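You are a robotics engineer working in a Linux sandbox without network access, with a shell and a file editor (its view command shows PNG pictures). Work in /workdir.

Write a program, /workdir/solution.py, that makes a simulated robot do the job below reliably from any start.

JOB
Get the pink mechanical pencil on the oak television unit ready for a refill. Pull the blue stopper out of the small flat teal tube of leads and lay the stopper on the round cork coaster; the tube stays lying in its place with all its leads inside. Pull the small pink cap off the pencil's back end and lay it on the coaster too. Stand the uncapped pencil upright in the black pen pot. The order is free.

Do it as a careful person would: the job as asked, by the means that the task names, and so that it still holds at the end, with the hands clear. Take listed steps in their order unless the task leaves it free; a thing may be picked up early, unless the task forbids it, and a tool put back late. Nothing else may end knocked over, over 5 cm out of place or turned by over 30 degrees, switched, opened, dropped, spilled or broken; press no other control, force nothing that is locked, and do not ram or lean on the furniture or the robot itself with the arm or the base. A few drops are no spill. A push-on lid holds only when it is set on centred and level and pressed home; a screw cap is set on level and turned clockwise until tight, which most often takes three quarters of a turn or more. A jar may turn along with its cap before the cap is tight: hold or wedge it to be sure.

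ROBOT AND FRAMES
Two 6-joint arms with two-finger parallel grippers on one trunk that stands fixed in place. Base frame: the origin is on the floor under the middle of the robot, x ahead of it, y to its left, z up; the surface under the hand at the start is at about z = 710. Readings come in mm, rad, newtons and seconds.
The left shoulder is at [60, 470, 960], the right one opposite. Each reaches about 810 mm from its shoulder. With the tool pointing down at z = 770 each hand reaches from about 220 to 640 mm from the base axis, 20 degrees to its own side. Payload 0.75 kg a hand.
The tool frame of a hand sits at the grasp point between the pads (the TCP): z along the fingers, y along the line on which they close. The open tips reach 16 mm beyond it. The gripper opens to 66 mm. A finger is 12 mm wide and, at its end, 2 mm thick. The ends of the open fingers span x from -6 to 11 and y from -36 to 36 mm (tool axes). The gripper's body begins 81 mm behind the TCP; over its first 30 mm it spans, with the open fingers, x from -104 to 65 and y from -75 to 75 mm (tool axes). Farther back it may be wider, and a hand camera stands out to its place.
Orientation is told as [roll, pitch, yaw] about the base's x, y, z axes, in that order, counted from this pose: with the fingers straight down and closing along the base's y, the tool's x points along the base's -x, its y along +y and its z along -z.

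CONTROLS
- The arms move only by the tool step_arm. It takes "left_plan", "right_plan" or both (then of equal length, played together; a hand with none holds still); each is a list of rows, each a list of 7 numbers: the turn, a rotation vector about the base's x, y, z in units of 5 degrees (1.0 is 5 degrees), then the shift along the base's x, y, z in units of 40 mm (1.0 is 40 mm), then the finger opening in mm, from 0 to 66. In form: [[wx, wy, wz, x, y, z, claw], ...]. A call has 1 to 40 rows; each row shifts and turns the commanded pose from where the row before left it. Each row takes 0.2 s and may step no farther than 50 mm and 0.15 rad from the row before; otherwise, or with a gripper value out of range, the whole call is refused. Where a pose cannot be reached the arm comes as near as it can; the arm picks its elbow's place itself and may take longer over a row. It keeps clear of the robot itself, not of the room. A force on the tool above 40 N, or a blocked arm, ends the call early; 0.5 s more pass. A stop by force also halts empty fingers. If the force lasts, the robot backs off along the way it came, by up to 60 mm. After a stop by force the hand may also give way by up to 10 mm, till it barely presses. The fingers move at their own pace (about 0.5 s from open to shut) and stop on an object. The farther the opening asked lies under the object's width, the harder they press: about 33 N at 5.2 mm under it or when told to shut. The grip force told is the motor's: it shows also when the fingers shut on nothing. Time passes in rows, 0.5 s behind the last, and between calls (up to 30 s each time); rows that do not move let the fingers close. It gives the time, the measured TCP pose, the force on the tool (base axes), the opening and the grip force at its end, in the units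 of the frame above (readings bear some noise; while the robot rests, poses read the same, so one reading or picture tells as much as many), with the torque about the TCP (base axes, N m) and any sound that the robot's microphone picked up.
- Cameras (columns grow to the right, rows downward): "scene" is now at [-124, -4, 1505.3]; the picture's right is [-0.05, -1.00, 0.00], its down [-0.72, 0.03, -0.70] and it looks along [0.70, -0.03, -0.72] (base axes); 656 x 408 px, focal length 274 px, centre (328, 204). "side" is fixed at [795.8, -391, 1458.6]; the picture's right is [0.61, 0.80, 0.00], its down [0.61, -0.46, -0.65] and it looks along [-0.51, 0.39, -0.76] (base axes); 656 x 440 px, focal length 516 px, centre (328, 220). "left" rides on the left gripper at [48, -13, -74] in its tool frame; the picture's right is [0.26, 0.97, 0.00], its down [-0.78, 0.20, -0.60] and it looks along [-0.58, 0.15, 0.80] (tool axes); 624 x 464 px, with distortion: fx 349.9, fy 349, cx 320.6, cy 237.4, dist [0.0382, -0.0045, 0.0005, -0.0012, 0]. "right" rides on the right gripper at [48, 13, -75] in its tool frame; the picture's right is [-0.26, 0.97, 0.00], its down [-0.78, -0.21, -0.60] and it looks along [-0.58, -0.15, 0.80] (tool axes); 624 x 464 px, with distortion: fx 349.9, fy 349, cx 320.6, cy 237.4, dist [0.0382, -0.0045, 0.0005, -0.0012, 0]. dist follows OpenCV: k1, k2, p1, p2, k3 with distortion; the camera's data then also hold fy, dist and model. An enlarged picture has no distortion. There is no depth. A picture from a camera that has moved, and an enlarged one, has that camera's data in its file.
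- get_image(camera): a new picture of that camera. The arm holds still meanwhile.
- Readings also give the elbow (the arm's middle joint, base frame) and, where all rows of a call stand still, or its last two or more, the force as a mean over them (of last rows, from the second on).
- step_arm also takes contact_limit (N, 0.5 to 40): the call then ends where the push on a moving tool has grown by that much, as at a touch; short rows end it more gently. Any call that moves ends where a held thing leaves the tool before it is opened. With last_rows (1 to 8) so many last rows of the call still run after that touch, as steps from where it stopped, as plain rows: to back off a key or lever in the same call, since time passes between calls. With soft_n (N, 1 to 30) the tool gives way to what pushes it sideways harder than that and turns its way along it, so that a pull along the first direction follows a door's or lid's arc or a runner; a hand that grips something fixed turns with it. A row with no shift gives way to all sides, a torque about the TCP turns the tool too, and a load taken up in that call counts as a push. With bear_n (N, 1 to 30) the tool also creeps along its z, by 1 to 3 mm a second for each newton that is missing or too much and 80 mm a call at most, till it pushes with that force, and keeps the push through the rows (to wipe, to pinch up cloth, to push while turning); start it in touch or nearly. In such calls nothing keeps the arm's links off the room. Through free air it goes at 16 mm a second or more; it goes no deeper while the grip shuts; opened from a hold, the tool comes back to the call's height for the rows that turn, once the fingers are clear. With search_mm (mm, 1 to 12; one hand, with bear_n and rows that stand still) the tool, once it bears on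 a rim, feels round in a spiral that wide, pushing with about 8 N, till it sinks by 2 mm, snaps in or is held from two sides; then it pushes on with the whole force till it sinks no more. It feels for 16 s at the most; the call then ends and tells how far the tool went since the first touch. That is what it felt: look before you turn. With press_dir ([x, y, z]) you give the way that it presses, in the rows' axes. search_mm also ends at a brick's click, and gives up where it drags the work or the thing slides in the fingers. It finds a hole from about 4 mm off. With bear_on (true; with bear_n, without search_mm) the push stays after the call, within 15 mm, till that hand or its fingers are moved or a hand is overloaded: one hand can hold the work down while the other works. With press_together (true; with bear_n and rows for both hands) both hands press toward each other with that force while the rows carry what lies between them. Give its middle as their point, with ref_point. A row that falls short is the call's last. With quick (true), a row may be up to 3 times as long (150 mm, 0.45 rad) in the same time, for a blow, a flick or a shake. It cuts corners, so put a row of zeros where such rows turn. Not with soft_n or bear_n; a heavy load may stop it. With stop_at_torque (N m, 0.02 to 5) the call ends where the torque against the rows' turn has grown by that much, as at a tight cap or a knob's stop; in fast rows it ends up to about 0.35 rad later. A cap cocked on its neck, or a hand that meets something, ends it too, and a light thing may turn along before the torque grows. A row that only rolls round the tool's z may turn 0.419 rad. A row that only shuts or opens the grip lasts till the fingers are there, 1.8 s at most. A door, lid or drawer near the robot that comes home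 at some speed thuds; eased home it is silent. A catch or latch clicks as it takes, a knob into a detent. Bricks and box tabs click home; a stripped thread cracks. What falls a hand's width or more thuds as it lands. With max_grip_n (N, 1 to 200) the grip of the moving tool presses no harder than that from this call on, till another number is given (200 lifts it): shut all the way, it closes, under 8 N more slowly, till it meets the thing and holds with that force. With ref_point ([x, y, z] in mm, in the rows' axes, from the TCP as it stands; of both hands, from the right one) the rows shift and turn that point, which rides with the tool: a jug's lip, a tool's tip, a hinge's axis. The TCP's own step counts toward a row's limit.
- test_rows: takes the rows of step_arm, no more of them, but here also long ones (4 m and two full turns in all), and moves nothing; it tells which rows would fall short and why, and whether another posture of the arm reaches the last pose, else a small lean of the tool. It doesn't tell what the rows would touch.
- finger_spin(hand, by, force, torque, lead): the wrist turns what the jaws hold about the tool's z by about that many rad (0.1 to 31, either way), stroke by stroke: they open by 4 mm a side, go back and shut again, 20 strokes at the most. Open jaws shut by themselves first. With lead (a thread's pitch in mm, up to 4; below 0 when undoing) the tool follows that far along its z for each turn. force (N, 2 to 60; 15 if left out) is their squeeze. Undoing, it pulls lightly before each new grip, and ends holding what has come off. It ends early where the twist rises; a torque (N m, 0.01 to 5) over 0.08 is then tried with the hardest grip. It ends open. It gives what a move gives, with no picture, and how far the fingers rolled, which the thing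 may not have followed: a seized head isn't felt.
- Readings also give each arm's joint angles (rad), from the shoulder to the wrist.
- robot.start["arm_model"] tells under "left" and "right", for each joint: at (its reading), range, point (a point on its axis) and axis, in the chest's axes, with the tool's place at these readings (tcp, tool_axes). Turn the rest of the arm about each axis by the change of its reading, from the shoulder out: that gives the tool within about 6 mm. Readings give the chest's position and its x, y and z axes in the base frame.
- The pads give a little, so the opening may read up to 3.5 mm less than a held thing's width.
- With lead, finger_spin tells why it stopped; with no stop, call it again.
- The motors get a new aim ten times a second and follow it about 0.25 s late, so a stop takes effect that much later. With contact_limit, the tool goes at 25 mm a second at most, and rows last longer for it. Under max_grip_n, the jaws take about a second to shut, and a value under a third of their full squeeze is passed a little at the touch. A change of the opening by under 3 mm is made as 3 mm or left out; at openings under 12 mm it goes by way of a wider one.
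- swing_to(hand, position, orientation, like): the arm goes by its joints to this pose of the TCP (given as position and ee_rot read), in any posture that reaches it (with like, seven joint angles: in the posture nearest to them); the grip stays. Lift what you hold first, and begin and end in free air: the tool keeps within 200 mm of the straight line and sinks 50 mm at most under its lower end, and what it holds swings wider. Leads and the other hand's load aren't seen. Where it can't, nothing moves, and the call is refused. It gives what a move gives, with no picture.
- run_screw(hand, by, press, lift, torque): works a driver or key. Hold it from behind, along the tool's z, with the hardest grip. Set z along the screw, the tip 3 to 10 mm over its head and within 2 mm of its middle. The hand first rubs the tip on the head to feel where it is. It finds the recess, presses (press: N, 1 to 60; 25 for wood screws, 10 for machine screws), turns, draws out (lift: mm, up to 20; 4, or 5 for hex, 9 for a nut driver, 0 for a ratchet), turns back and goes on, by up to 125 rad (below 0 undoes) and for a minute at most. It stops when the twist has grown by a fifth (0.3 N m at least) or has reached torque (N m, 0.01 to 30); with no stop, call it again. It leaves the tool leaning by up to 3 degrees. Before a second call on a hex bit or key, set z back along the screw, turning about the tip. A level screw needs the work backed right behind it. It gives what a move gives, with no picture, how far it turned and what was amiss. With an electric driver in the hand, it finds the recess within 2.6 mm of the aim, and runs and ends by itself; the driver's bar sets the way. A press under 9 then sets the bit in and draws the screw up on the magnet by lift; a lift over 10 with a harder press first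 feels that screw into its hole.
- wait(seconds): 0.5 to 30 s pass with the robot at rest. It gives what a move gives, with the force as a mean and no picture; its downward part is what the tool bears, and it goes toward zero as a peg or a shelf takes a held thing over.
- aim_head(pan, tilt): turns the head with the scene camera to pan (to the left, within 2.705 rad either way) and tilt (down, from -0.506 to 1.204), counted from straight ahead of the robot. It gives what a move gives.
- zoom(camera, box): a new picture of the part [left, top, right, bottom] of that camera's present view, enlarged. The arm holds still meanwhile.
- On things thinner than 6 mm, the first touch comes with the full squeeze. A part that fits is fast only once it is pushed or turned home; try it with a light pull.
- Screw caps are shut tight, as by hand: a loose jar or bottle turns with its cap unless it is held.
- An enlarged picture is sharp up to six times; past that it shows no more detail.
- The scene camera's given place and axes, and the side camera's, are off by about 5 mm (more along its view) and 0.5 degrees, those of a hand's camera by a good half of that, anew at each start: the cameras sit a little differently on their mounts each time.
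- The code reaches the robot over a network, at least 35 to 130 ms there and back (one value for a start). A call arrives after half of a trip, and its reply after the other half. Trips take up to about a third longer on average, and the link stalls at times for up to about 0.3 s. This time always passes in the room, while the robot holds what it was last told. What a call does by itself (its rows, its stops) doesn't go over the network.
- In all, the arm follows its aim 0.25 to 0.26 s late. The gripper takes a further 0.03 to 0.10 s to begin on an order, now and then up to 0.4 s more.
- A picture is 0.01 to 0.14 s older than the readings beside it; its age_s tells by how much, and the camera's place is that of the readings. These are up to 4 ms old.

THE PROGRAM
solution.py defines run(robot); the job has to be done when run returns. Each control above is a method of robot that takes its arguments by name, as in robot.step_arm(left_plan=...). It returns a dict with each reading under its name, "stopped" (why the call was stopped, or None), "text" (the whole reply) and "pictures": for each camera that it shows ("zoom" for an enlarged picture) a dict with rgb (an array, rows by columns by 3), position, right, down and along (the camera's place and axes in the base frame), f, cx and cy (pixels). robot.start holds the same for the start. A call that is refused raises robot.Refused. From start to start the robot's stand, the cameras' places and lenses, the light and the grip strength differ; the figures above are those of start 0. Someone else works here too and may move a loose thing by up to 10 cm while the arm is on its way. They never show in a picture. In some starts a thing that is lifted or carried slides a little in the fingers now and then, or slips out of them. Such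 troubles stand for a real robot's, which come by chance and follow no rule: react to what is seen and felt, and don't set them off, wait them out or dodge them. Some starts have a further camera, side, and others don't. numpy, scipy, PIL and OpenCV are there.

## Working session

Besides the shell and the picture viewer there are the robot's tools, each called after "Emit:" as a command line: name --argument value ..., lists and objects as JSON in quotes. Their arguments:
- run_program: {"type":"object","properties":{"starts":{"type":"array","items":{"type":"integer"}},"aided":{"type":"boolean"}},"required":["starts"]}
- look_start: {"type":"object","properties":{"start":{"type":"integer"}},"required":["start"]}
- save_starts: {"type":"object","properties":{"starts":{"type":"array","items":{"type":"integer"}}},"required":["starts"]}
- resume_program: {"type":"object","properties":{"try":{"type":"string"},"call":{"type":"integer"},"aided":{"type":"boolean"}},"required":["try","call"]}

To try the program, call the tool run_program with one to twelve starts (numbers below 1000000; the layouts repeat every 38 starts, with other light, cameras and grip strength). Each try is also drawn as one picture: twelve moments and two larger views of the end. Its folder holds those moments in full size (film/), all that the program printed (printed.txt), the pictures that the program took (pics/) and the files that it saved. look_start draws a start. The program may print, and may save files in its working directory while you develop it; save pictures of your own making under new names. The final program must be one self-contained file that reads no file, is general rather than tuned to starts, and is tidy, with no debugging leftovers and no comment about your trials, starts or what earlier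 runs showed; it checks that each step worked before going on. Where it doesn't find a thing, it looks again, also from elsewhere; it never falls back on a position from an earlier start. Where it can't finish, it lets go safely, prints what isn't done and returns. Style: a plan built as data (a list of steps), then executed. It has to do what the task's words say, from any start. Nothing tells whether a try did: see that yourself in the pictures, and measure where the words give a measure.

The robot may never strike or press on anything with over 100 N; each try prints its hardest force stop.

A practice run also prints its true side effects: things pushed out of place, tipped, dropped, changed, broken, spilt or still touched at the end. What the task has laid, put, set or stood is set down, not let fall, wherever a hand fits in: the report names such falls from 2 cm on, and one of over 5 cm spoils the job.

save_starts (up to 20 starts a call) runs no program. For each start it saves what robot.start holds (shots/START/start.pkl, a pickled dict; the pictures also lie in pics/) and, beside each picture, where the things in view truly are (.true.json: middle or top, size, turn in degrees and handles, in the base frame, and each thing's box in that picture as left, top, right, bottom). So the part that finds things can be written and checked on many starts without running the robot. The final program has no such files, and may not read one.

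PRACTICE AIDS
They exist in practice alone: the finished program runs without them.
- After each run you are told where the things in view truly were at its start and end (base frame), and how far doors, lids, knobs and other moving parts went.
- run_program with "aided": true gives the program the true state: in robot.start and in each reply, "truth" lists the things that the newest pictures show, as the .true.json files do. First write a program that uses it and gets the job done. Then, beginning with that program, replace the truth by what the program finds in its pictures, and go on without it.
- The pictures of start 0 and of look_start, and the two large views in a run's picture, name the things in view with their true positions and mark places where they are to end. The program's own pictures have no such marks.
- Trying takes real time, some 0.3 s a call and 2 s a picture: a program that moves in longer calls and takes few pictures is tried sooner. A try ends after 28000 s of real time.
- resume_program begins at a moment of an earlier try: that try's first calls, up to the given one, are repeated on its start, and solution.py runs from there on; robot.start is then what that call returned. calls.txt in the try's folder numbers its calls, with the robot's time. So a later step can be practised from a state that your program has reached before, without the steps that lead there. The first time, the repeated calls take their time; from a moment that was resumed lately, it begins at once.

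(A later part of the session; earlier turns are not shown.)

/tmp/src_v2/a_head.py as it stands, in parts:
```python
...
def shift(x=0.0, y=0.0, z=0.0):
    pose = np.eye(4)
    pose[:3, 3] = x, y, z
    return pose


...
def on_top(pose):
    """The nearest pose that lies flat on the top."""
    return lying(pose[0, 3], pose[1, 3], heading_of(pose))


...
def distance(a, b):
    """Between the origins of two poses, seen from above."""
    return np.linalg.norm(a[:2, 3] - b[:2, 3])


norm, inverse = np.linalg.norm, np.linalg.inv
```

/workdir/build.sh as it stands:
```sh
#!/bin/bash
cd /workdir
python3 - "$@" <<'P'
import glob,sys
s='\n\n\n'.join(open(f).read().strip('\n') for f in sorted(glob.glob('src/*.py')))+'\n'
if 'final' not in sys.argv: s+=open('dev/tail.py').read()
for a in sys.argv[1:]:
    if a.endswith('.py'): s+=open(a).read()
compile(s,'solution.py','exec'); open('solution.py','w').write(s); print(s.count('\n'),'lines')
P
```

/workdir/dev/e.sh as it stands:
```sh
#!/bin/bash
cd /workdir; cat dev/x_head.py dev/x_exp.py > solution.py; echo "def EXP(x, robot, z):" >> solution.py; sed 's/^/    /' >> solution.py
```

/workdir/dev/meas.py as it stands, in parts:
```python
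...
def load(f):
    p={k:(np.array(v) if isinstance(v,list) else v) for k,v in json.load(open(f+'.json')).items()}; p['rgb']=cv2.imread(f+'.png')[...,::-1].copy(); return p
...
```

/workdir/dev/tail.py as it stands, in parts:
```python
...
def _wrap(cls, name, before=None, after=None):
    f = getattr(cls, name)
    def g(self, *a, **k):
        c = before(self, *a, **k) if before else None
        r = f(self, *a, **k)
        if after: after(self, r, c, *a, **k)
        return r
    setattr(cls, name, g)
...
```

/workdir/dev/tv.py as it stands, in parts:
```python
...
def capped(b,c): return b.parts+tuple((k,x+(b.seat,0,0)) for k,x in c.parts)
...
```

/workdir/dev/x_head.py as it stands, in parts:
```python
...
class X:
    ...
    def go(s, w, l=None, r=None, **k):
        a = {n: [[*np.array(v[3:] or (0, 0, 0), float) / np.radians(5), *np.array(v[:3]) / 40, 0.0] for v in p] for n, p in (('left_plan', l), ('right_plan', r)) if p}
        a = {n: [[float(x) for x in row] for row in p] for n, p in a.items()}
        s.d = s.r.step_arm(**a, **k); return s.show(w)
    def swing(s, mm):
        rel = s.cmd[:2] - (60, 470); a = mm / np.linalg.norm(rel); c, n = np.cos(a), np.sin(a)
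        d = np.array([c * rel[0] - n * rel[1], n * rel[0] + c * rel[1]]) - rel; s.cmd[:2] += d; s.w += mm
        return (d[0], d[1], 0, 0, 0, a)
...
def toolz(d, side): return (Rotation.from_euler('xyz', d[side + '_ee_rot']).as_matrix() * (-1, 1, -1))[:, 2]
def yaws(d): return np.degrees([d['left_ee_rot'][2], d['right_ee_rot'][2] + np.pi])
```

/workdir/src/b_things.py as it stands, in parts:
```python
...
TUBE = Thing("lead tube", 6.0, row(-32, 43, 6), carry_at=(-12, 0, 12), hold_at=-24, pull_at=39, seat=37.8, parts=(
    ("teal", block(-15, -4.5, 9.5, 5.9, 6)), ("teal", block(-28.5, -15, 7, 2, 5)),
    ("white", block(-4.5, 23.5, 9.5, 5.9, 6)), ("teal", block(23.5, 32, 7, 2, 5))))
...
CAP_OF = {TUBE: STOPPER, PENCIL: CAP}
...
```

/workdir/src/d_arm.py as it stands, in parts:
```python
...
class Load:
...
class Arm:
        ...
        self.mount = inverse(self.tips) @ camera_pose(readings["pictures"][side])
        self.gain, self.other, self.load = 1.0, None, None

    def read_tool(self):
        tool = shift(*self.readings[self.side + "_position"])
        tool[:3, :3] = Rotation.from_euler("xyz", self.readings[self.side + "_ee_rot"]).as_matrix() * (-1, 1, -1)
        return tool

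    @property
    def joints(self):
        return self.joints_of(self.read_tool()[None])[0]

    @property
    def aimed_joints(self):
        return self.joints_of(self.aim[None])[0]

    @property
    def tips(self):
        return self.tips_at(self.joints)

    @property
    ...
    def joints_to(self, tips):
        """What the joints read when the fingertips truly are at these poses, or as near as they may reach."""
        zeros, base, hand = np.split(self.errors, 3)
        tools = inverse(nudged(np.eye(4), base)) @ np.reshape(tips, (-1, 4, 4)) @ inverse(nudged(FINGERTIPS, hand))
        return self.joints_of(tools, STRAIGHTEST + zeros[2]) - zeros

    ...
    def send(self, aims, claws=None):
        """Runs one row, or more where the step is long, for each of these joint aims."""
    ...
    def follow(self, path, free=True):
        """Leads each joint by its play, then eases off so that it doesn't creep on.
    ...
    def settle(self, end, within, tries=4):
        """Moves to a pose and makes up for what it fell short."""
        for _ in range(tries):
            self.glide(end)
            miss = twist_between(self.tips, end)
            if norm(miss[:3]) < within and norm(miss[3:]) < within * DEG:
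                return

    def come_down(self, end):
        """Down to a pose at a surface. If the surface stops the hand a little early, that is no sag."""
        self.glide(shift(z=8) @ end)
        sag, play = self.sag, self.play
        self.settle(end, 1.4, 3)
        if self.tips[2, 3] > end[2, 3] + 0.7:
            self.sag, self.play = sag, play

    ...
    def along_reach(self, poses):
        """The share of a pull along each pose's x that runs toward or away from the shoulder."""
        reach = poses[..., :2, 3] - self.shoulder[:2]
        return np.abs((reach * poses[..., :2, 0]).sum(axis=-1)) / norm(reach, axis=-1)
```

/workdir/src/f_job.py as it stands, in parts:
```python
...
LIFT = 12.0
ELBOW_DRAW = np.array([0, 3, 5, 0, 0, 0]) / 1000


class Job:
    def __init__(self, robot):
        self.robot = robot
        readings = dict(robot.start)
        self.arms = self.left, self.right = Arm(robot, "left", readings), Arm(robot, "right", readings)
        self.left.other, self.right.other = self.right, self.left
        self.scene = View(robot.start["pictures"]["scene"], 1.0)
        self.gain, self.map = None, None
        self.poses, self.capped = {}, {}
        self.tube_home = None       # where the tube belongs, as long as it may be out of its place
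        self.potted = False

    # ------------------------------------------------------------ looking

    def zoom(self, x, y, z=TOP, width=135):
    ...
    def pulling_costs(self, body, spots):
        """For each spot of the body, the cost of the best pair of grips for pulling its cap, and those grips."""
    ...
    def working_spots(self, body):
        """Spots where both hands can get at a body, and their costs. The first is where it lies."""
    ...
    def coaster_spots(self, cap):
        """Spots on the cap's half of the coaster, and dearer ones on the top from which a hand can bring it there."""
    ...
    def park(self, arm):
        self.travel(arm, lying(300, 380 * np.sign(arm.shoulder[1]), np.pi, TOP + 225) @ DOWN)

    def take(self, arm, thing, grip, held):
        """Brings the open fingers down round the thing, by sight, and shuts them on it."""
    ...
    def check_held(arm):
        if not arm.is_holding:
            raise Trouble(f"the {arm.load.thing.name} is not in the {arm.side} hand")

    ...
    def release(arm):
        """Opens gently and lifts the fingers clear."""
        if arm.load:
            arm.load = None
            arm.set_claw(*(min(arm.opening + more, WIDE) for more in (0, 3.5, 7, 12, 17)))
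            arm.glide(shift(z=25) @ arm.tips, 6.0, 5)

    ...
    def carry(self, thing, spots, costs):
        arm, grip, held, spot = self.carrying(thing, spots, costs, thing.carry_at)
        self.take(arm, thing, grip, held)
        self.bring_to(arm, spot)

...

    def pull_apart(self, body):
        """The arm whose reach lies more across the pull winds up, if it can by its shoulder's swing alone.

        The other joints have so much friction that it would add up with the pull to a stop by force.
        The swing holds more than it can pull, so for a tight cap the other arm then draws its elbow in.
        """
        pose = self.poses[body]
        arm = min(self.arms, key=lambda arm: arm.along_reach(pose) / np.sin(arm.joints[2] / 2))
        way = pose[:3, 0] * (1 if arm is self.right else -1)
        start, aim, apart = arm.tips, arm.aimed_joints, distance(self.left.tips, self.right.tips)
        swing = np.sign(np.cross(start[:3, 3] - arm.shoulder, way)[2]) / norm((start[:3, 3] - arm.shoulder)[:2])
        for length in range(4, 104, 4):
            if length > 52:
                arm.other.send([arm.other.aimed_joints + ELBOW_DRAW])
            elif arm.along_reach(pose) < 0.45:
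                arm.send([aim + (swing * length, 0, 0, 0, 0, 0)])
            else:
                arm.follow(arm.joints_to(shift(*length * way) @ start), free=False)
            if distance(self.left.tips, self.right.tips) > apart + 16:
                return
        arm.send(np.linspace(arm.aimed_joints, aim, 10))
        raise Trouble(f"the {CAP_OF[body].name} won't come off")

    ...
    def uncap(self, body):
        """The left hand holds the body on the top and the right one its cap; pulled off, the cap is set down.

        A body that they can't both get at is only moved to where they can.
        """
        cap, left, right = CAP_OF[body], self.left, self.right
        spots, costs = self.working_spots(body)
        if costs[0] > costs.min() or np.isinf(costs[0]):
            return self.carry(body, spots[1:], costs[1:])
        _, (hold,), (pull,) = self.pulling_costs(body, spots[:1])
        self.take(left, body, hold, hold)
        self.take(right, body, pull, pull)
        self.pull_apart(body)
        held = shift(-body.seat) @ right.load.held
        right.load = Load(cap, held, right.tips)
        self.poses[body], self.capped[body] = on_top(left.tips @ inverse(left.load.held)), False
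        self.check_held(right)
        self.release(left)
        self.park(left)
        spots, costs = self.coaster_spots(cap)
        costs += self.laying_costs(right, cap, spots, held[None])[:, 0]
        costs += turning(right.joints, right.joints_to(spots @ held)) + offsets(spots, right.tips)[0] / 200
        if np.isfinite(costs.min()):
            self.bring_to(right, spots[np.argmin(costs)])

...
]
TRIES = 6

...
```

```bash
cd /workdir && cp -r src dev/src_0912 && python3 - <<'P'
s=open('src/f_job.py').read()
s=s.replace('''ELBOW_DRAW = np.array([0, 3, 5, 0, 0, 0]) / 1000
''','''DEEPER = shift(z=8)         # from a grip with the fingertips to one with the pads

# Joint steps that draw a hand in toward its shoulder. The first takes up the upper arm's play, the last only waits.
DRAWS = np.array([(0, upper, elbow, 0, 0, 0) for upper, elbow in [(22, 0)] + [(1, 6)] * 12 + [(0, 0)]]) / 1000
''')
s=s.replace('''        self.potted = False

''','''        self.potted = False
        self.pulled_at = set()

''',1)
old=s[s.index('        for length in range(4, 104, 4):'):s.index("        arm.send(np.linspace(arm.aimed_joints, aim, 10))")]
new='''        lengths = range(4, 56, 4)
        for length, draw in zip_longest(lengths, [None] * len(lengths) + list(DRAWS)):
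            if length is None:
                arm.other.send([arm.other.aimed_joints + draw])
            elif arm.along_reach(pose) < 0.45:
                arm.send([aim + (swing * length, 0, 0, 0, 0, 0)])
            else:
                arm.follow(arm.joints_to(shift(*length * way) @ start), free=False)
            if distance(self.left.tips, self.right.tips) > apart + 16:
                return
'''
new='''        for length in range(4, 56, 4):
            if arm.along_reach(pose) < 0.45:
                arm.send([aim + (swing * length, 0, 0, 0, 0, 0)])
            else:
                arm.follow(arm.joints_to(shift(*length * way) @ start), free=False)
            if self.hands_apart > apart + 16:
                return
        for draw in DRAWS:
            arm.other.send([arm.other.aimed_joints + draw])
            if self.hands_apart > apart + 16:
                return
'''
s=s.replace(old,new)
s=s.replace("arm.tips, arm.aimed_joints, distance(self.left.tips, self.right.tips)","arm.tips, arm.aimed_joints, self.hands_apart")
s=s.replace('''    def pull_apart(self, body):''','''    @property
    def hands_apart(self):
        return distance(self.left.tips, self.right.tips)

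    def pull_apart(self, body):''')
old=s[s.index('        A body that they can\'t both get at'):s.index("        self.park(left)\n        spots, costs = self.coaster_spots(cap)")]
new='''        A body that they can't both get at is only moved to where they can. Where the fingertips have failed
        on the flat stopper, the tube is raised a little, so that the pads get round it.
        """
        cap, left, right = CAP_OF[body], self.left, self.right
        spots, costs = self.working_spots(body)
        if costs[0] > costs.min() or np.isinf(costs[0]):
            return self.carry(body, spots[1:], costs[1:])
        _, (hold,), (pull,) = self.pulling_costs(body, spots[:1])
        raised = body is TUBE and body in self.pulled_at
        self.take(left, body, hold, hold)
        if raised:
            left.settle(shift(z=LIFT) @ left.tips, 2.0)
            self.check_held(left)
            self.poses[body] = left.tips @ inverse(left.load.held)
        self.take(right, body, pull @ DEEPER if raised else pull, pull)
        self.pulled_at.add(body)
        self.pull_apart(body)
        held = shift(-body.seat) @ right.load.held
        right.load = Load(cap, held, right.tips)
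        self.poses[body], self.capped[body] = on_top(left.tips @ inverse(left.load.held)), False
        if raised:
            left.come_down(self.poses[body] @ left.load.held)
        self.check_held(right)
        self.release(left)
'''
s=s.replace(old,new)
s=s.replace("TRIES = 6","TRIES = 8")
open('src/f_job.py','w').write(s)
P
cat > dev/x_first.py <<'P'

PLAN = PLAN[:1]
TRIES = 5
P
cat > dev/x_deep.py <<'P'

PLAN = PLAN[:1]
TRIES = 4
_wrap(Job, '__init__', after=lambda s, r, c, robot: s.pulled_at.add(TUBE))
P
./build.sh dev/x_deep.py; cat dev/k.sh dev/r.sh
```

```text
1294 lines
#!/bin/bash
# key lines of a trace
grep -E "TAKE|SET|PULL|TROUBLE|TEXT|LOOK|real" runs/$1/trace.txt | grep -v "TEXT stopped" | cut -c1-${2:-130}
#!/bin/bash
# calls a..b of a trace
awk -v a=$2 -v b=$3 '{n=substr($1,2)+0} n>=a && n<=b' runs/$1/trace.txt | sed -E "s/\('other'.*\)//; s/  +/ /g" | cut -c1-${4:-170}
```

Emit:
run_program --starts '[58,57,55,60]' --aided true

```text
start 58: the program ran to its end; ended at 470 s after 321 calls; force stops 1, the hardest at 40 N; side effects: none; picture: runs/070_start58/film.png
truly, at the start (base frame, mm): lead tube middle [415.0, 120.0, 713.0], turned -90.0 degrees; pink pencil button middle [469.0, -129.0, 715.0], slid to -0.0 (shut 0.0, open 3.0); mechanical pencil middle [470.0, -61.0, 716.0], turned 0.0 degrees; pen pot middle [590.0, -150.0, 759.0], turned -90.0 degrees; lead tube cap middle [380.0, 120.0, 713.0], turned -90.0 degrees; fine pencil lead middle [414.0, 119.0, 712.0], turned -90.0 degrees; fine pencil lead middle [416.0, 118.0, 712.0], turned -90.0 degrees; coaster middle [560.0, 50.0, 713.0], turned -90.0 degrees
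truly, at the end (base frame, mm): lead tube middle [411.0, 102.0, 713.0], turned -44.0 degrees; pink pencil button middle [469.0, -129.0, 715.0], slid to -0.0 (shut 0.0, open 3.0); mechanical pencil middle [470.0, -61.0, 716.0], turned 0.0 degrees; pen pot middle [590.0, -150.0, 759.0], turned -90.0 degrees; fine pencil lead middle [409.0, 103.0, 712.0], turned -45.0 degrees; fine pencil lead middle [409.0, 101.0, 712.0], turned -44.0 degrees; fine pencil lead middle [409.0, 99.0, 712.0], turned -44.0 degrees; fine pencil lead middle [409.0, 98.0, 712.0], turned 136.0 degrees; fine pencil lead middle [411.0, 98.0, 712.0], turned -44.0 degrees; fine pencil lead middle [409.0, 97.0, 712.0], turned -44.0 degrees; pencil cap middle [469.0, -133.0, 715.0], turned 0.0 degrees; lead tube cap middle [388.0, 78.0, 713.0], turned -44.0 degrees
truly, parts that move: pink pencil button slides from 0 (shut) to 3 (open) mm: -0 at the start, -0 to -0 on the way, -0 at the end
Trying to pull the stopper out of the tube: stopped in row 1 (right hand): the held thing left the tool; the commanded pose is now the measured one
Trying to pull the stopper out of the tube: stopped in row 1 (right hand): the force on the tool passed its limit at 40 N (the readings are from after the stop); the commanded pose is now the measured one
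Trying to pull the stopper out of the tube: stopped in row 1 (left hand): the held thing left the tool; the commanded pose is now the measured one
Not done, or not seen to be done: pull the stopper out of the tube

start 57: the program ran to its end; ended at 429 s after 281 calls; force stops 3, the hardest at 40 N; side effects: lead tube was pushed out of place; picture: runs/070_start57/film.png
truly, at the start (base frame, mm): lead tube middle [465.0, 120.0, 713.0], turned -90.0 degrees; pink pencil button middle [519.0, -129.0, 715.0], slid to -0.0 (shut 0.0, open 3.0); mechanical pencil middle [520.0, -61.0, 716.0], turned 0.0 degrees; pen pot middle [640.0, -150.0, 759.0], turned -90.0 degrees; lead tube cap middle [430.0, 120.0, 713.0], turned -90.0 degrees; pencil cap middle [519.0, -133.0, 715.0], turned 0.0 degrees; coaster middle [610.0, 50.0, 713.0], turned -90.0 degrees
truly, at the end (base frame, mm): lead tube middle [434.0, 108.0, 713.0], turned -49.0 degrees; pink pencil button middle [519.0, -129.0, 715.0], slid to -0.0 (shut 0.0, open 3.0); mechanical pencil middle [520.0, -61.0, 716.0], turned 0.0 degrees; pen pot middle [640.0, -150.0, 759.0], turned -90.0 degrees; fine pencil lead middle [434.0, 110.0, 712.0], turned -49.0 degrees; fine pencil lead middle [432.0, 108.0, 712.0], turned -49.0 degrees; fine pencil lead middle [435.0, 108.0, 712.0], turned -49.0 degrees; fine pencil lead middle [433.0, 106.0, 712.0], turned -49.0 degrees; fine pencil lead middle [435.0, 106.0, 712.0], turned -49.0 degrees; fine pencil lead middle [437.0, 107.0, 712.0], turned -49.0 degrees; lead tube cap middle [408.0, 86.0, 713.0], turned -49.0 degrees; pencil cap middle [519.0, -133.0, 715.0], turned 0.0 degrees
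truly, parts that move: pink pencil button slides from 0 (shut) to 3 (open) mm: -0 at the start, -0 to -0 on the way, -0 at the end
Trying to pull the stopper out of the tube: stopped in row 1 (right hand): the force on the tool passed its limit at 40 N (the readings are from after the stop); the commanded pose is now the measured one
Trying to pull the stopper out of the tube: stopped in row 1 (right hand): the force on the tool passed its limit at 40 N (the readings are from after the stop); the commanded pose is now the measured one
Trying to pull the stopper out of the tube: stopped in row 1 (right hand): the force on the tool passed its limit at 40 N (the readings are from after the stop); the commanded pose is now the measured one
Not done, or not seen to be done: pull the stopper out of the tube

start 55: the program ran to its end; ended at 337 s after 232 calls; force stops 0; side effects: lead tube was pushed out of place; picture: runs/070_start55/film.png
truly, at the start (base frame, mm): lead tube middle [465.0, 170.0, 713.0], turned -90.0 degrees; pink pencil button middle [519.0, -79.0, 715.0], slid to -0.0 (shut 0.0, open 3.0); mechanical pencil middle [520.0, -11.0, 716.0], turned 0.0 degrees; pen pot middle [640.0, -100.0, 759.0], turned -90.0 degrees; lead tube cap middle [430.0, 170.0, 713.0], turned -90.0 degrees; coaster middle [610.0, 100.0, 713.0], turned -90.0 degrees
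truly, at the end (base frame, mm): lead tube middle [421.0, 118.0, 713.0], turned -50.0 degrees; pink pencil button middle [519.0, -79.0, 715.0], slid to -0.0 (shut 0.0, open 3.0); mechanical pencil middle [520.0, -11.0, 716.0], turned 0.0 degrees; pen pot middle [640.0, -100.0, 759.0], turned -90.0 degrees; fine pencil lead middle [416.0, 116.0, 712.0], turned -51.0 degrees; fine pencil lead middle [416.0, 115.0, 712.0], turned -50.0 degrees; fine pencil lead middle [417.0, 114.0, 712.0], turned -50.0 degrees; fine pencil lead middle [417.0, 113.0, 712.0], turned -50.0 degrees; fine pencil lead middle [418.0, 113.0, 712.0], turned -51.0 degrees; fine pencil lead middle [418.0, 112.0, 712.0], turned -50.0 degrees; lead tube cap middle [395.0, 96.0, 713.0], turned -50.0 degrees; pencil cap middle [519.0, -83.0, 715.0], turned 0.0 degrees
truly, parts that move: pink pencil button slides from 0 (shut) to 3 (open) mm: -0 at the start, -0 to -0 on the way, -0 at the end
Trying to pull the stopper out of the tube: stopped in row 1 (left hand): the held thing left the tool; the commanded pose is now the measured one
Trying to pull the stopper out of the tube: stopped in row 1 (left hand): the held thing left the tool; the commanded pose is now the measured one
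Not done, or not seen to be done: pull the stopper out of the tube

start 60: the program ran to its end; ended at 228 s after 154 calls; force stops 0; side effects: lead tube was pushed out of place; picture: runs/070_start60/film.png
truly, at the start (base frame, mm): lead tube middle [515.0, 120.0, 713.0], turned -90.0 degrees; pink pencil button middle [569.0, -129.0, 715.0], slid to -0.0 (shut 0.0, open 3.0); mechanical pencil middle [570.0, -61.0, 716.0], turned 0.0 degrees; pen pot middle [690.0, -150.0, 759.0], turned -90.0 degrees; lead tube cap middle [480.0, 120.0, 713.0], turned -90.0 degrees
truly, at the end (base frame, mm): lead tube middle [443.0, 119.0, 713.0], turned -39.0 degrees; pink pencil button middle [569.0, -129.0, 715.0], slid to -0.0 (shut 0.0, open 3.0); mechanical pencil middle [570.0, -61.0, 716.0], turned 0.0 degrees; pen pot middle [690.0, -150.0, 759.0], turned -90.0 degrees; fine pencil lead middle [438.0, 118.0, 712.0], turned -39.0 degrees; fine pencil lead middle [437.0, 115.0, 712.0], turned -39.0 degrees; fine pencil lead middle [439.0, 116.0, 712.0], turned -39.0 degrees; fine pencil lead middle [438.0, 113.0, 712.0], turned -39.0 degrees; fine pencil lead middle [440.0, 114.0, 712.0], turned -39.0 degrees; fine pencil lead middle [442.0, 115.0, 712.0], turned -39.0 degrees; lead tube cap middle [420.0, 77.0, 713.0], turned -55.0 degrees; pencil cap middle [569.0, -133.0, 715.0], turned 0.0 degrees
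truly, parts that move: pink pencil button slides from 0 (shut) to 3 (open) mm: -0 at the start, -0 to -0 on the way, -0 at the end
Done.
```

```bash
cd /workdir && for s in 58 57; do echo == $s; dev/k.sh 070_start$s 120; done; grep -n " pull " runs/070_start58/trace.txt | cut -c1-150 | sed -n '1p;10,34p'
```

```text
== 58
#8 LOOK left (380, 110, 0)
#14 LOOK right (380, 110, 0)
#24 TAKE left lead tube (417.8,123.9,710.0,180.0°) x-12 f180 l21 [-90.  97. 143.  59.  55. 178.]
#52 SET left lead tube (417.8,123.9,710.0,-140.0°) [-93. 108. 119.  50.  92. 119.]
#66 TAKE left lead tube (419.1,123.7,710.0,-140.2°) x-24 f0 l28 [ -55.  119.  100.  -45.  116. -103.]
#83 TAKE right lead tube (418.2,122.3,721.4,-140.3°) x35 f180 l34 [ 114.  127.   85.  -56.   53. -233.]
#121 PULL lead tube 0.12 0.94
#144 TROUBLE stopped in row 1 (right hand): the held thing left the tool; the commanded pose is now the measured one
#154 SET left lead tube (419.0,122.9,710.0,-140.1°) [ -55.  119.   99.  -45.  117. -103.]
#166 TAKE left lead tube (416.4,119.8,710.0,-139.5°) x-24 f0 l28 [ -56.  118.  101.  -46.  115. -104.]
#184 TAKE right lead tube (417.2,120.1,723.4,-139.2°) x35 f180 l34 [ 114.  125.   89.  -56.   51. -235.]
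#200 PULL lead tube 0.09 0.95
#225 TROUBLE stopped in row 1 (right hand): the force on the tool passed its limit at 40 N (the readings are from after 
#234 SET left lead tube (415.2,119.9,710.0,-139.4°) [ -56.  118.  101.  -46.  115. -104.]
#246 TAKE left lead tube (411.1,115.7,710.0,-138.5°) x-24 f0 l28 [ -57.  117.  104.  -47.  113. -105.]
#263 TAKE right lead tube (410.4,114.6,720.5,-137.7°) x35 f180 l34 [ 113.  123.   96.  -57.   46. -235.]
#284 PULL lead tube 0.05 0.96
#306 TROUBLE stopped in row 1 (left hand): the held thing left the tool; the commanded pose is now the measured one
#321 real 1709 s, cpu 27
== 57
#8 LOOK left (380, 110, 0)
#14 LOOK right (380, 110, 0)
#24 TAKE left lead tube (467.2,114.5,710.0,179.6°) x-12 f180 l28 [-83. 103. 134.  71.  55. 174.]
#51 SET left lead tube (437.2,104.5,710.0,-140.4°) [-93. 116. 105.  56. 105. 120.]
#64 TAKE left lead tube (438.3,105.2,710.0,-140.6°) x-24 f0 l21 [ -56.  122.   89.  -39.  119. -107.]
#81 TAKE right lead tube (436.9,106.4,723.8,-140.3°) x35 f180 l34 [ 105.  123.   91.  -39.   49. -245.]
#97 PULL lead tube 0.10 0.96
#114 TROUBLE stopped in row 1 (right hand): the force on the tool passed its limit at 40 N (the readings are from after 
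#123 SET left lead tube (437.0,105.8,710.0,-140.5°) [ -56.  121.   90.  -39.  117. -107.]
#136 TAKE left lead tube (437.7,105.3,710.0,-140.2°) x-24 f0 l21 [ -56.  121.   89.  -39.  118. -107.]
#155 TAKE right lead tube (436.4,105.0,723.2,-140.0°) x35 f180 l34 [ 104.  123.   90.  -35.   50. -250.]
#172 PULL lead tube 0.10 0.96
#190 TROUBLE stopped in row 1 (right hand): the force on the tool passed its limit at 40 N (the readings are from after 
#199 SET left lead tube (436.3,105.7,710.0,-140.0°) [ -56.  121.   90.  -39.  117. -107.]
#210 TAKE left lead tube (437.5,105.7,710.0,-139.9°) x-24 f0 l21 [ -56.  121.   90.  -39.  117. -107.]
#227 TAKE right lead tube (437.4,106.8,721.4,-139.8°) x35 f180 l34 [ 104.  124.   89.  -36.   49. -249.]
#243 PULL lead tube 0.11 0.96
#261 TROUBLE stopped in row 1 (right hand): the force on the tool passed its limit at 40 N (the readings are from after 
#270 SET left lead tube (436.4,105.8,710.0,-140.1°) [ -56.  121.   91.  -40.  117. -107.]
#281 real 1508 s, cpu 26
133:#122    pull (437.6,136.3,728.5,-140.8°) [-4  0  0] o11.1 (393.0,100.8,718.4,39.2°) [-2 -6  0] o11.1 d57.0
142:#131    pull (442.4,140.2,731.6,-138.6°) [-11 -13  -1] o11.1 (399.4,102.1,723.3,39.2°) [ 6  5 -4] o11.1 d57.4
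143:#132    pull (442.7,141.3,731.9,-138.1°) [-22  -8   3] o11.1 (400.0,103.1,724.3,39.3°) [ 8  6 -4] o11.1 d57.3
144:#133    pull (443.0,141.8,732.0,-138.0°) [-13 -15   2] o11.1 (400.3,103.3,725.0,39.3°) [ 7  7 -5] o11.1 d57.5
145:#134    pull (443.5,142.1,731.8,-138.0°) [ -3 -22  -2] o11.1 (400.6,103.6,725.4,39.3°) [10  8 -5] o11.1 d57.6
146:#135    pull (444.3,143.2,732.1,-137.8°) [ -4 -23  -2] o11.1 (401.4,104.0,726.3,39.5°) [10 10  1] o11.1 d58.1
147:#136    pull (444.8,144.0,732.1,-137.6°) [ -5 -21   0] o11.1 (402.1,104.6,726.7,39.4°) [15 22 -1] o11.1 d58.1
148:#137    pull (444.8,144.2,732.0,-137.6°) [ -6 -20  -1] o11.1 (401.7,104.5,726.4,39.6°) [19 31 -3] o11.1 d58.5
149:#138    pull (444.7,144.2,731.9,-137.6°) [ -6 -20  -1] o11.1 (401.9,104.1,725.7,39.9°) [19 30 -2] o11.1 d58.6
150:#139    pull (444.7,144.2,731.8,-137.5°) [ -6 -20  -1] o11.1 (401.3,103.4,724.8,40.0°) [17 28 -2] o11.1 d59.6
151:#140    pull (444.7,144.2,731.8,-137.4°) [ -7 -20  -2] o11.1 (398.9,99.7,719.5,40.1°) [18 30 -3] o11.1 d63.9
152:#141    pull (444.6,144.3,731.7,-137.4°) [ -7 -20  -1] o11.1 (398.5,99.0,719.0,39.9°) [11 14  1] o11.1 d64.7
153:#142    pull (444.6,144.4,731.6,-137.4°) [ -8 -19  -1] o11.1 (398.4,98.2,718.3,40.2°) [16 25 -1] o11.1 d65.4
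154:#143    pull (449.3,149.8,730.7,-136.7°) [ 0 -8 -1] o11.3 (396.2,94.6,714.2,39.9°) [ 8 13 10] o4.1 d76.6
222:#201    pull (436.6,136.2,728.3,-139.5°) [-2 -1 -2] o11.1 (392.0,98.2,720.0,40.9°) [2 4 0] o11.1 d58.6
223:#202    pull (436.6,136.3,728.3,-139.5°) [ 0 -4 -1] o11.1 (392.1,98.2,720.1,40.9°) [5 8 0] o11.1 d58.5
224:#203    pull (437.0,136.5,728.5,-139.1°) [-4 -4  0] o11.1 (392.5,98.1,720.6,40.9°) [4 8 1] o11.1 d58.8
225:#204    pull (437.0,137.3,729.1,-139.0°) [-15   2   2] o11.1 (392.7,98.6,721.0,41.0°) [2 1 0] o11.1 d58.8
226:#205    pull (437.3,137.5,729.6,-138.7°) [-7 -6  1] o11.1 (393.3,98.5,721.4,41.3°) [ 0 -6  0] o11.1 d58.8
227:#206    pull (438.0,137.7,729.9,-138.4°) [-15  -4   2] o11.1 (394.1,98.5,721.7,41.4°) [3 1 1] o11.1 d58.9
228:#207    pull (438.5,137.9,730.5,-138.2°) [-20  -2   3] o11.1 (394.7,98.5,722.0,41.4°) [ 4  1 -2] o11.1 d59.0
229:#208    pull (439.1,137.9,731.1,-138.0°) [ -5 -13  -1] o11.1 (395.7,98.4,722.4,41.3°) [ 5  3 -3] o11.1 d58.6
230:#209    pull (439.4,138.3,731.4,-137.7°) [-18  -7   2] o11.1 (396.2,98.6,722.9,41.3°) [ 5  4 -3] o11.1 d58.7
231:#210    pull (440.0,139.1,731.7,-137.3°) [-16 -11   2] o11.1 (396.7,99.3,723.9,41.3°) [ 7  6 -3] o11.1 d58.9
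232:#211    pull (440.4,139.4,731.9,-137.1°) [-10 -16   0] o11.1 (397.2,99.4,724.3,41.3°) [ 8  7 -4] o11.1 d58.9
233:#212    pull (440.9,139.6,732.4,-137.0°) [-18 -12   2] o11.1 (397.9,99.5,724.7,41.3°) [ 8  9 -4] o11.1 d58.8
```

```bash
cd /workdir && cat > dev/pp.py <<'P'
import sys,re
L=open('runs/%s/trace.txt'%sys.argv[1]).read().split('\n')
for i,l in enumerate(L):
    if ' PULL ' in l:
        print([x for x in L[:i] if ' locate ' in x][-1][:70]); print([x for x in L[:i] if 'claw r' in x][-1][:110]); 
        j=i+1; P=[]
        while j<len(L) and 'TROUBLE' not in L[j] and 'claw' not in L[j]:
            if ' pull ' in L[j]: P.append(re.sub(' +',' ',L[j]))
            j+=1
        print(P[0]); 
        for p in P[max(1,min(12,len(P)-4))::int(sys.argv[2]) if len(sys.argv)>2 else 1]: print(p)
        print(L[j][:90])
P
python3 dev/pp.py 070_start57; python3 dev/pp.py 070_start55 2
```

```text
#96 locate 0.59 (439.4,105.3,723.8,-139.9°) moved (-0.1,0.2,0.0,0.0°)
#97 claw r [18. 14. 10.  0.  0.] -> 11.3 33.1 (413.4,83.7,720.5,40.3°)
#98 pull (457.1,119.8,727.4,-140.6°) [ 7 -7 -1] o11.0 (413.6,83.7,720.7,40.3°) [0 1 0] o11.3 d56.5
#110 pull (461.0,123.8,730.0,-138.2°) [-16 -14 1] o11.0 (419.1,85.5,725.7,40.8°) [ 5 4 -3] o11.3 d56.8
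#111 pull (461.8,125.0,730.3,-138.1°) [-16 -14 4] o11.0 (419.8,86.7,726.0,41.0°) [13 17 0] o11.3 d56.9
#112 pull (462.0,125.3,730.3,-138.1°) [ -6 -19 1] o11.0 (420.1,86.9,726.1,41.0°) [13 17 1] o11.3 d56.9
#113 pull (462.1,125.3,730.2,-138.0°) [ -7 -19 -1] o11.0 (420.2,86.6,725.6,41.0°) [18 23 0] o11.3 d57.0
#114 TROUBLE stopped in row 1 (right hand): the force on the tool passed its limit at 40 N
#171 locate 0.59 (437.5,105.8,723.2,-139.7°) moved (0.0,0.0,-0.0,-0.0°
#172 claw r [18. 14. 10.  0.  0.] -> 11.3 32.9 (411.7,83.7,720.1,39.8°)
#173 pull (456.2,120.2,727.3,-140.3°) [-2 -1 -2] o11.0 (411.8,83.8,720.3,39.8°) [ -5 -10 1] o11.3 d57.4
#185 pull (461.1,124.3,730.6,-137.8°) [ -2 -22 0] o11.0 (418.1,86.3,725.4,40.0°) [ 7 7 -4] o11.3 d57.4
#186 pull (462.0,124.6,730.7,-137.5°) [ -2 -20 1] o11.0 (418.9,86.5,725.9,40.2°) [6 2 2] o11.3 d57.5
#187 pull (462.4,124.9,730.7,-137.4°) [ -6 -22 0] o11.0 (419.3,86.9,725.8,40.3°) [11 13 3] o11.3 d57.5
#188 pull (462.2,125.0,730.6,-137.4°) [ -4 -20 0] o11.0 (419.2,86.8,725.6,40.5°) [18 26 0] o11.3 d57.5
#189 pull (462.1,125.0,730.5,-137.4°) [ -5 -21 -1] o11.0 (419.3,87.0,725.0,40.4°) [20 27 0] o11.3 d57.2
#190 TROUBLE stopped in row 1 (right hand): the force on the tool passed its limit at 40 N
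#242 locate 0.59 (439.3,107.5,721.4,-140.1°) moved (-0.1,-0.2,0.0,0.0°
#243 claw r [18. 14. 10.  0.  0.] -> 11.3 32.7 (412.7,85.0,718.0,40.1°)
#244 pull (457.8,121.1,726.1,-140.0°) [ 8 -8 -2] o11.0 (412.8,85.0,718.1,40.1°) [ 0 -1 0] o11.3 d57.7
#256 pull (461.8,124.8,729.4,-137.5°) [-27 -9 3] o11.0 (418.7,86.2,723.0,40.4°) [ 7 8 -4] o11.3 d57.9
#257 pull (463.0,126.2,729.3,-137.3°) [ -8 -18 1] o11.0 (419.7,87.5,724.1,40.5°) [11 16 1] o11.3 d58.1
#258 pull (463.1,126.3,729.3,-137.3°) [ -8 -19 1] o11.0 (419.9,87.6,724.1,40.6°) [12 16 0] o11.3 d58.0
#259 pull (463.1,126.3,729.2,-137.3°) [ -9 -18 0] o11.0 (420.0,87.2,723.2,40.7°) [20 30 -2] o11.3 d58.2
#260 pull (462.8,126.0,729.2,-137.3°) [ -8 -19 0] o11.0 (419.9,86.7,722.9,40.7°) [16 20 -1] o11.3 d58.2
#261 TROUBLE stopped in row 1 (right hand): the force on the tool passed its limit at 40 N
#93 locate 0.64 (434.2,127.3,721.7,-134.5°) moved (-0.4,0.2,0.0,0.0°)
#94 claw r [18. 14. 10.  0.  0.] -> 11.2 30.0 (410.0,102.4,718.5,45.2°)
#95 pull (450.1,142.5,726.7,-134.7°) [ 7 -5 -2] o11.2 (410.0,102.3,718.5,45.2°) [2 3 0] o11.2 d56.8
#107 pull (455.1,147.0,731.6,-132.2°) [ -9 -19 2] o11.2 (416.3,104.7,724.8,45.3°) [ 8 9 -4] o11.2 d57.5
#109 pull (455.8,147.9,731.6,-132.0°) [ -9 -18 1] o11.2 (417.3,105.0,725.6,45.5°) [15 22 -1] o11.2 d57.6
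#111 pull (455.9,147.9,731.6,-132.0°) [-11 -19 0] o11.2 (417.3,104.9,725.1,45.6°) [20 30 -2] o11.2 d57.7
#113 pull (456.6,148.5,731.2,-131.9°) [-11 -18 -1] o11.2 (413.7,100.4,718.0,45.9°) [19 32 -2] o11.2 d64.4
#115 TROUBLE stopped in row 1 (left hand): the held thing left the tool; the commanded pos
#164 locate 0.62 (436.5,121.9,721.5,-132.4°) moved (-0.5,0.4,0.0,-0.0°
#165 claw r [18. 14. 10.  0.  0.] -> 11.2 29.8 (413.6,96.3,720.3,47.0°)
#166 pull (453.0,139.4,727.3,-131.7°) [ 4 -2 -2] o10.9 (413.9,96.5,720.4,47.1°) [ 3 6 -1] o11.2 d58.1
#178 pull (456.0,144.1,729.7,-129.1°) [-10 -18 -1] o10.9 (418.4,99.4,724.4,47.3°) [ 7 9 -3] o11.2 d58.4
#180 pull (457.5,145.8,729.9,-128.8°) [-10 -18 0] o10.9 (420.1,100.6,726.3,47.5°) [8 9 2] o11.2 d58.6
#182 pull (457.6,146.0,729.9,-128.7°) [-10 -18 -1] o10.9 (419.5,100.0,724.3,47.4°) [18 29 0] o11.2 d59.7
#184 pull (457.7,146.3,730.0,-128.6°) [-11 -17 -3] o10.9 (416.8,97.1,719.7,47.5°) [16 25 -3] o11.2 d64.0
#185 TROUBLE stopped in row 1 (left hand): the held thing left the tool; the commanded pos
```

```bash
cd /workdir && cat dev/x_head.py; grep -l "bear_n" runs/*/solution.py | head; for r in runs/04[0-9]_start52 runs/05[0-9]_start5* runs/06[013]_start5*; do echo "== $r"; sed -n '/^def EXP/,$p' $r/solution.py | tail -n +2 | cut -c1-170 | head -7; done
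```

```text
import numpy as np
np.set_printoptions(precision=1, suppress=True)
class X:
    def __init__(s, robot): s.r = robot; s.d = robot.start; s.cmd = np.array(s.d['left_position'], float); s.w = 0
    def show(s, w):
        d = s.d; L, R = np.array(d['left_position']), np.array(d['right_position'])
        print(w, L, np.round(d['left_contact_force']).astype(int), '|', R, np.round(d['right_contact_force']).astype(int), 'd%.1f' % np.linalg.norm(L - R), d['left_opening'], d['right_opening'], (d.get('stopped') or '')[:70], 'POP' if 'pop' in d.get('text', '') else '')
        return 'pop' in d.get('text', '') or bool(d.get('stopped'))
    def go(s, w, l=None, r=None, **k):
        a = {n: [[*np.array(v[3:] or (0, 0, 0), float) / np.radians(5), *np.array(v[:3]) / 40, 0.0] for v in p] for n, p in (('left_plan', l), ('right_plan', r)) if p}
        a = {n: [[float(x) for x in row] for row in p] for n, p in a.items()}
        s.d = s.r.step_arm(**a, **k); return s.show(w)
    def swing(s, mm):
        rel = s.cmd[:2] - (60, 470); a = mm / np.linalg.norm(rel); c, n = np.cos(a), np.sin(a)
        d = np.array([c * rel[0] - n * rel[1], n * rel[0] + c * rel[1]]) - rel; s.cmd[:2] += d; s.w += mm
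        return (d[0], d[1], 0, 0, 0, a)
from scipy.spatial.transform import Rotation
def toolz(d, side): return (Rotation.from_euler('xyz', d[side + '_ee_rot']).as_matrix() * (-1, 1, -1))[:, 2]
def yaws(d): return np.degrees([d['left_ee_rot'][2], d['right_ee_rot'][2] + np.pi])
== runs/040_start52
    x.go('w32', l=[x.swing(8) for i in range(4)])
    u = np.array(x.d['right_position']) - x.d['left_position']; u[2] = 0; u /= np.linalg.norm(u)
    x.go('tug', r=[tuple(40 * u)])
    print(x.d['text'][:300])
== runs/041_start52
    x.go('w32', l=[x.swing(8) for i in range(4)])
    u = np.array(x.d['right_position']) - x.d['left_position']; u[2] = 0; u /= np.linalg.norm(u)
    x.go('tug', r=[tuple(110 * u)], quick=True)
    print(x.d['text'][-400:])
== runs/042_start52
    x.d = robot.step_arm(left_plan=[[0, 0, 0, 0, 0, 0, 0]] * 4, max_grip_n=10); print(x.d['left_grasp_force'], x.d['right_grasp_force'])
    d0 = None
    for i in range(14):
        if x.go('w%d' % (x.w + 4), l=[x.swing(4)]): break
        d = np.linalg.norm(np.array(x.d['right_position']) - x.d['left_position']); d0 = d0 or d
        if d > d0 + 6: break
== runs/043_start52
    x.d = robot.step_arm(right_plan=[[0, 0, 0, 0, 0, 0, 0]] * 4, max_grip_n=10); print(x.d['left_grasp_force'], x.d['right_grasp_force'])
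    pic(robot)
    d0 = None
    for i in range(14):
        if x.go('w%d' % (x.w + 4), l=[x.swing(4)]): break
        d = np.linalg.norm(np.array(x.d['right_position']) - x.d['left_position']); d0 = d0 or d
        if d > d0 + 6: break
== runs/044_start52
    slide(x, robot, 14, max_grip_n=10)
    pic(robot)
    to_slip(x)
== runs/045_start52
    slide(x, robot, 1.5, 2.5, max_grip_n=10)
    pic(robot)
    to_slip(x)
== runs/046_start52
    slide(x, robot, 3, 0, max_grip_n=10)
    pic(robot)
    to_slip(x)
== runs/047_start52
    seat(x, robot, max_grip_n=10)
    pic(robot)
    to_slip(x)
== runs/048_start52
    seat(x, robot)
    to_slip(x, 24, 4)
    if 'pop' not in x.d['text'] and not x.d['stopped']:
        for i in range(10):
            if x.go('e%d' % i, r=[joints(x, 'right', .003, .005)]): break
== runs/049_start52
    seat(x, robot, 'left')
    seat(x, robot)
    to_slip(x, 24, 4)
    if 'pop' not in x.d['text'] and not x.d['stopped']:
        for i in range(10):
            if x.go('e%d' % i, r=[joints(x, 'right', .003, .005)]): break
== runs/050_start52
    for side in ('left', 'right'):
        x.d = robot.step_arm(**{side + '_plan': [[0, 0, 0, 0, 0, 0, 50]] * 3})
        x.d = robot.step_arm(**{side + '_plan': [[0, 0, 0, 0, 0, 0, 0]] * 4}); x.show(side); print(x.d[side + '_grasp_force'])
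    to_slip(x, 24, 4)
    if 'pop' not in x.d['text'] and not x.d['stopped']:
        for i in range(10):
            if x.go('e%d' % i, r=[joints(x, 'right', .003, .005)]): break
== runs/051_start52
    seat(x, robot, 'left')
    seat(x, robot)
    x.go('w24', l=[x.swing(12) for i in range(2)])
    u = np.array(x.d['left_position']) - x.d['right_position']; u[2] = 0; u /= np.linalg.norm(u)
    tip = toolz(x.d, 'right') * 14
    for i in range(3):
        w = u * np.radians(4)
== runs/052_start52
    x.d = robot.step_arm(right_plan=[[0, 0, 0, 0, 0, 0, 24]] * 3)
    p0 = np.array(x.d['left_position'])
    for i in range(20):
        if x.d['left_position'][2] > p0[2] + 9: break
        v = joints(x, 'left', -.008 if i < 3 else -.004); x.cmd += v[:3]
        x.d = robot.step_arm(left_plan=[[*[float(a) / np.radians(5) for a in v[3:]], *[float(a) / 40 for a in v[:3]], 0], [0] * 7])
    v = np.array(x.d['left_position']) - p0; print(v)
== runs/053_start52
    x.d = robot.step_arm(right_plan=[[0, 0, 0, 0, 0, 0, 24]] * 3)
    p0 = np.array(x.d['left_position'])
    for i in range(20):
        if x.d['left_position'][2] > p0[2] + 9: break
        v = joints(x, 'left', -.008 if i < 3 else -.004); x.cmd += v[:3]
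        x.d = robot.step_arm(left_plan=[[*[float(a) / np.radians(5) for a in v[3:]], *[float(a) / 40 for a in v[:3]], 0], [0] * 7])
    v = np.array(x.d['left_position']) - p0; print(v)
== runs/054_start52
    x.d = robot.step_arm(right_plan=[[0, 0, 0, 0, 0, 0, 24]] * 3)
    p0 = np.array(x.d['left_position'])
    for i in range(20):
        if x.d['left_position'][2] > p0[2] + 9: break
        v = joints(x, 'left', -.008 if i < 3 else -.004); x.cmd += v[:3]
        x.d = robot.step_arm(left_plan=[[*[float(a) / np.radians(5) for a in v[3:]], *[float(a) / 40 for a in v[:3]], 0], [0] * 7])
    v = np.array(x.d['left_position']) - p0; print(v)
== runs/055_start52
    deep(x, robot)
    pic(robot)
    to_slip(x, 32, 4)
    if 'pop' not in x.d['text'] and not x.d['stopped']:
        for i in range(10):
            if x.go('e%d' % i, r=[joints(x, 'right', .008, .005)]): break
== runs/056_start52
    deep(x, robot)
    pic(robot)
    if x.d['left_opening'] > 5:
      to_slip(x, 32, 4)
      if 'pop' not in x.d['text'] and not x.d['stopped']:
        for i in range(10):
            if x.go('e%d' % i, r=[joints(x, 'right', .008, .005)]): break
== runs/057_start52
    seat(x, robot, 'left', max_grip_n=19)
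    seat(x, robot, max_grip_n=19)
    x.go('w32', l=[x.swing(16) for i in range(2)])
    while x.w < 56:
        if x.go('w%d' % (x.w + 3), l=[x.swing(3)]): break
    print(x.d['left_grasp_force'], x.d['right_grasp_force'])
== runs/058_start57
    x.go('w52', l=[x.swing(6.5) for i in range(8)])
    x.go('lead', r=[joints(x, 'right', .018, 0)])
    for i in range(10):
        if x.go('e%d' % i, r=[joints(x, 'right', .002, .005)]): break
== runs/059_start58
    x.go('w52', l=[x.swing(6.5) for i in range(8)])
    x.go('lead', r=[joints(x, 'right', .026, 0)])
    for i in range(10):
        if x.go('e%d' % i, r=[joints(x, 'right', .002, .006)]): break
== runs/060_start55
    x.go('w52', l=[x.swing(6.5) for i in range(8)])
    x.go('lead', r=[joints(x, 'right', .026, 0)])
    for i in range(10):
        if x.go('e%d' % i, r=[joints(x, 'right', .002, .006)]): break
== runs/061_start52
    dist = lambda: np.linalg.norm(np.array(x.d['right_position']) - x.d['left_position'])
    def back():
        lrow(x, robot, (0, 0, 0), 24, 2)
        while x.w > -22: lrow(x, robot, x.swing(-min(20, x.w + 22)), 24, 1)
        lrow(x, robot, x.swing(2), 24, 1)
    for n in (8, 11, 14, 17, 20, 23, 200):
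        if x.w > 0: lrow(x, robot, x.swing(-(x.w + 20) * .7), 0, 1)
== runs/063_start58
    seat(x, robot, 'left', ease=30)
    seat(x, robot, ease=25)
    pic(robot)
    x.go('w52', l=[x.swing(6.5) for i in range(8)])
    x.go('lead', r=[joints(x, 'right', .006, 0)])
    for i in range(12):
        if x.go('e%d' % i, r=[joints(x, 'right', .000, .005)]) or x.d['right_opening'] < 9: break
```

```bash
cd /workdir && dev/e.sh <<'P'
x.go('w40', l=[x.swing(8) for i in range(5)])
tip = toolz(x.d, 'right') * 14
def turn(axis, deg):
    w = np.array(axis, float) * np.radians(deg)
    stop = x.go('t%d' % deg, r=[(*(-np.cross(w, tip)), *w)] * 2)
    print('     ', yaws(x.d), x.d['left_torque'], x.d['right_torque'], x.d['right_grasp_force'])
    return stop
for deg in (2, 2, 2, 2, 2, -5, -3, -3, -2, -2, -2, -2):
    if turn((0, 0, 1), deg): break
P
```

```text
(no output)
```

Emit:
resume_program --try "039_start55" --call 94

```text
start 55: the program ran to its end; ended at 143 s after 3 calls; force stops 1, the hardest at 40 N; side effects: lead tube was pushed out of place; lead tube is still touched; lead tube/cap is still touched; picture: runs/071_start55/film.png
truly, at the start (base frame, mm): lead tube middle [465.0, 170.0, 713.0], turned -90.0 degrees; pink pencil button middle [519.0, -79.0, 715.0], slid to -0.0 (shut 0.0, open 3.0); mechanical pencil middle [520.0, -11.0, 716.0], turned 0.0 degrees; pen pot middle [640.0, -100.0, 759.0], turned -90.0 degrees; lead tube cap middle [430.0, 170.0, 713.0], turned -90.0 degrees; coaster middle [610.0, 100.0, 713.0], turned -90.0 degrees
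truly, at the end (base frame, mm): lead tube middle [435.0, 132.0, 716.0], turned -42.0 degrees; pink pencil button middle [519.0, -79.0, 715.0], slid to -0.0 (shut 0.0, open 3.0); mechanical pencil middle [520.0, -11.0, 716.0], turned 0.0 degrees; pen pot middle [640.0, -100.0, 759.0], turned -90.0 degrees; lead tube cap middle [412.0, 106.0, 718.0], turned -41.0 degrees; fine pencil lead middle [435.0, 134.0, 715.0], turned -41.0 degrees; fine pencil lead middle [438.0, 132.0, 715.0], turned -42.0 degrees; fine pencil lead middle [436.0, 132.0, 715.0], turned -41.0 degrees; fine pencil lead middle [436.0, 130.0, 715.0], turned -42.0 degrees; fine pencil lead middle [433.0, 131.0, 715.0], turned -41.0 degrees; fine pencil lead middle [434.0, 129.0, 716.0], turned -41.0 degrees; coaster middle [610.0, 100.0, 713.0], turned -90.0 degrees; book middle [442.0, 170.0, 487.0], turned -90.0 degrees; book middle [442.0, 134.0, 487.0], turned -90.0 degrees; book middle [442.0, 98.0, 487.0], turned -90.0 degrees; book middle [442.0, 62.0, 487.0], turned -90.0 degrees
truly, parts that move: pink pencil button slides from 0 (shut) to 3 (open) mm: -0 at the start, -0 to -0 on the way, -0 at the end
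start [456.3 152.5 724.8] [0 0 1] | [391.1  98.6 723.7] [ 0 -1 -1] d84.6 11.2 10.9  
[43.8 50.9]
w40 [459.9 156.7 726.8] [ -7 -16   0] | [396.1  99.4 726.9] [ 7  7 -5] d85.8 11.2 10.9  
t2 [461.9 159.3 726.7] [ -6 -14  -1] | [398.8 100.5 727.3] [ 20  32 -11] d86.3 11.2 10.9  
      [46.5 54.4] [-0.18, -0.07, 0.19] [-0.24, -0.05, -0.12] 30.0
t2 [462.  159.4 726.7] [-9  2  2] | [400.2  99.5 727.3] [4 8 0] d86.1 11.2 10.9 stopped in row 2 (right hand): the force on the tool passed its limit  
      [46.7 57.4] [0.12, -0.43, 0.2] [-0.3, 0.23, -0.18] 29.8
```

```bash
cd /workdir && dev/e.sh <<'P'
x.go('w44', l=[x.swing(11) for i in range(4)])
def turn(deg):
    w = z * np.radians(deg)
    stop = x.go('t%d' % deg, r=[(0, 0, 0, *w)])
    print('     ', yaws(x.d), x.d['left_torque'], x.d['right_torque'], x.d['right_grasp_force'])
    return stop
for deg in (4, 4, 4, 4, -8, -8, -4, -4, -4, -4):
    if turn(deg): break
P
```

```text
(no output)
```

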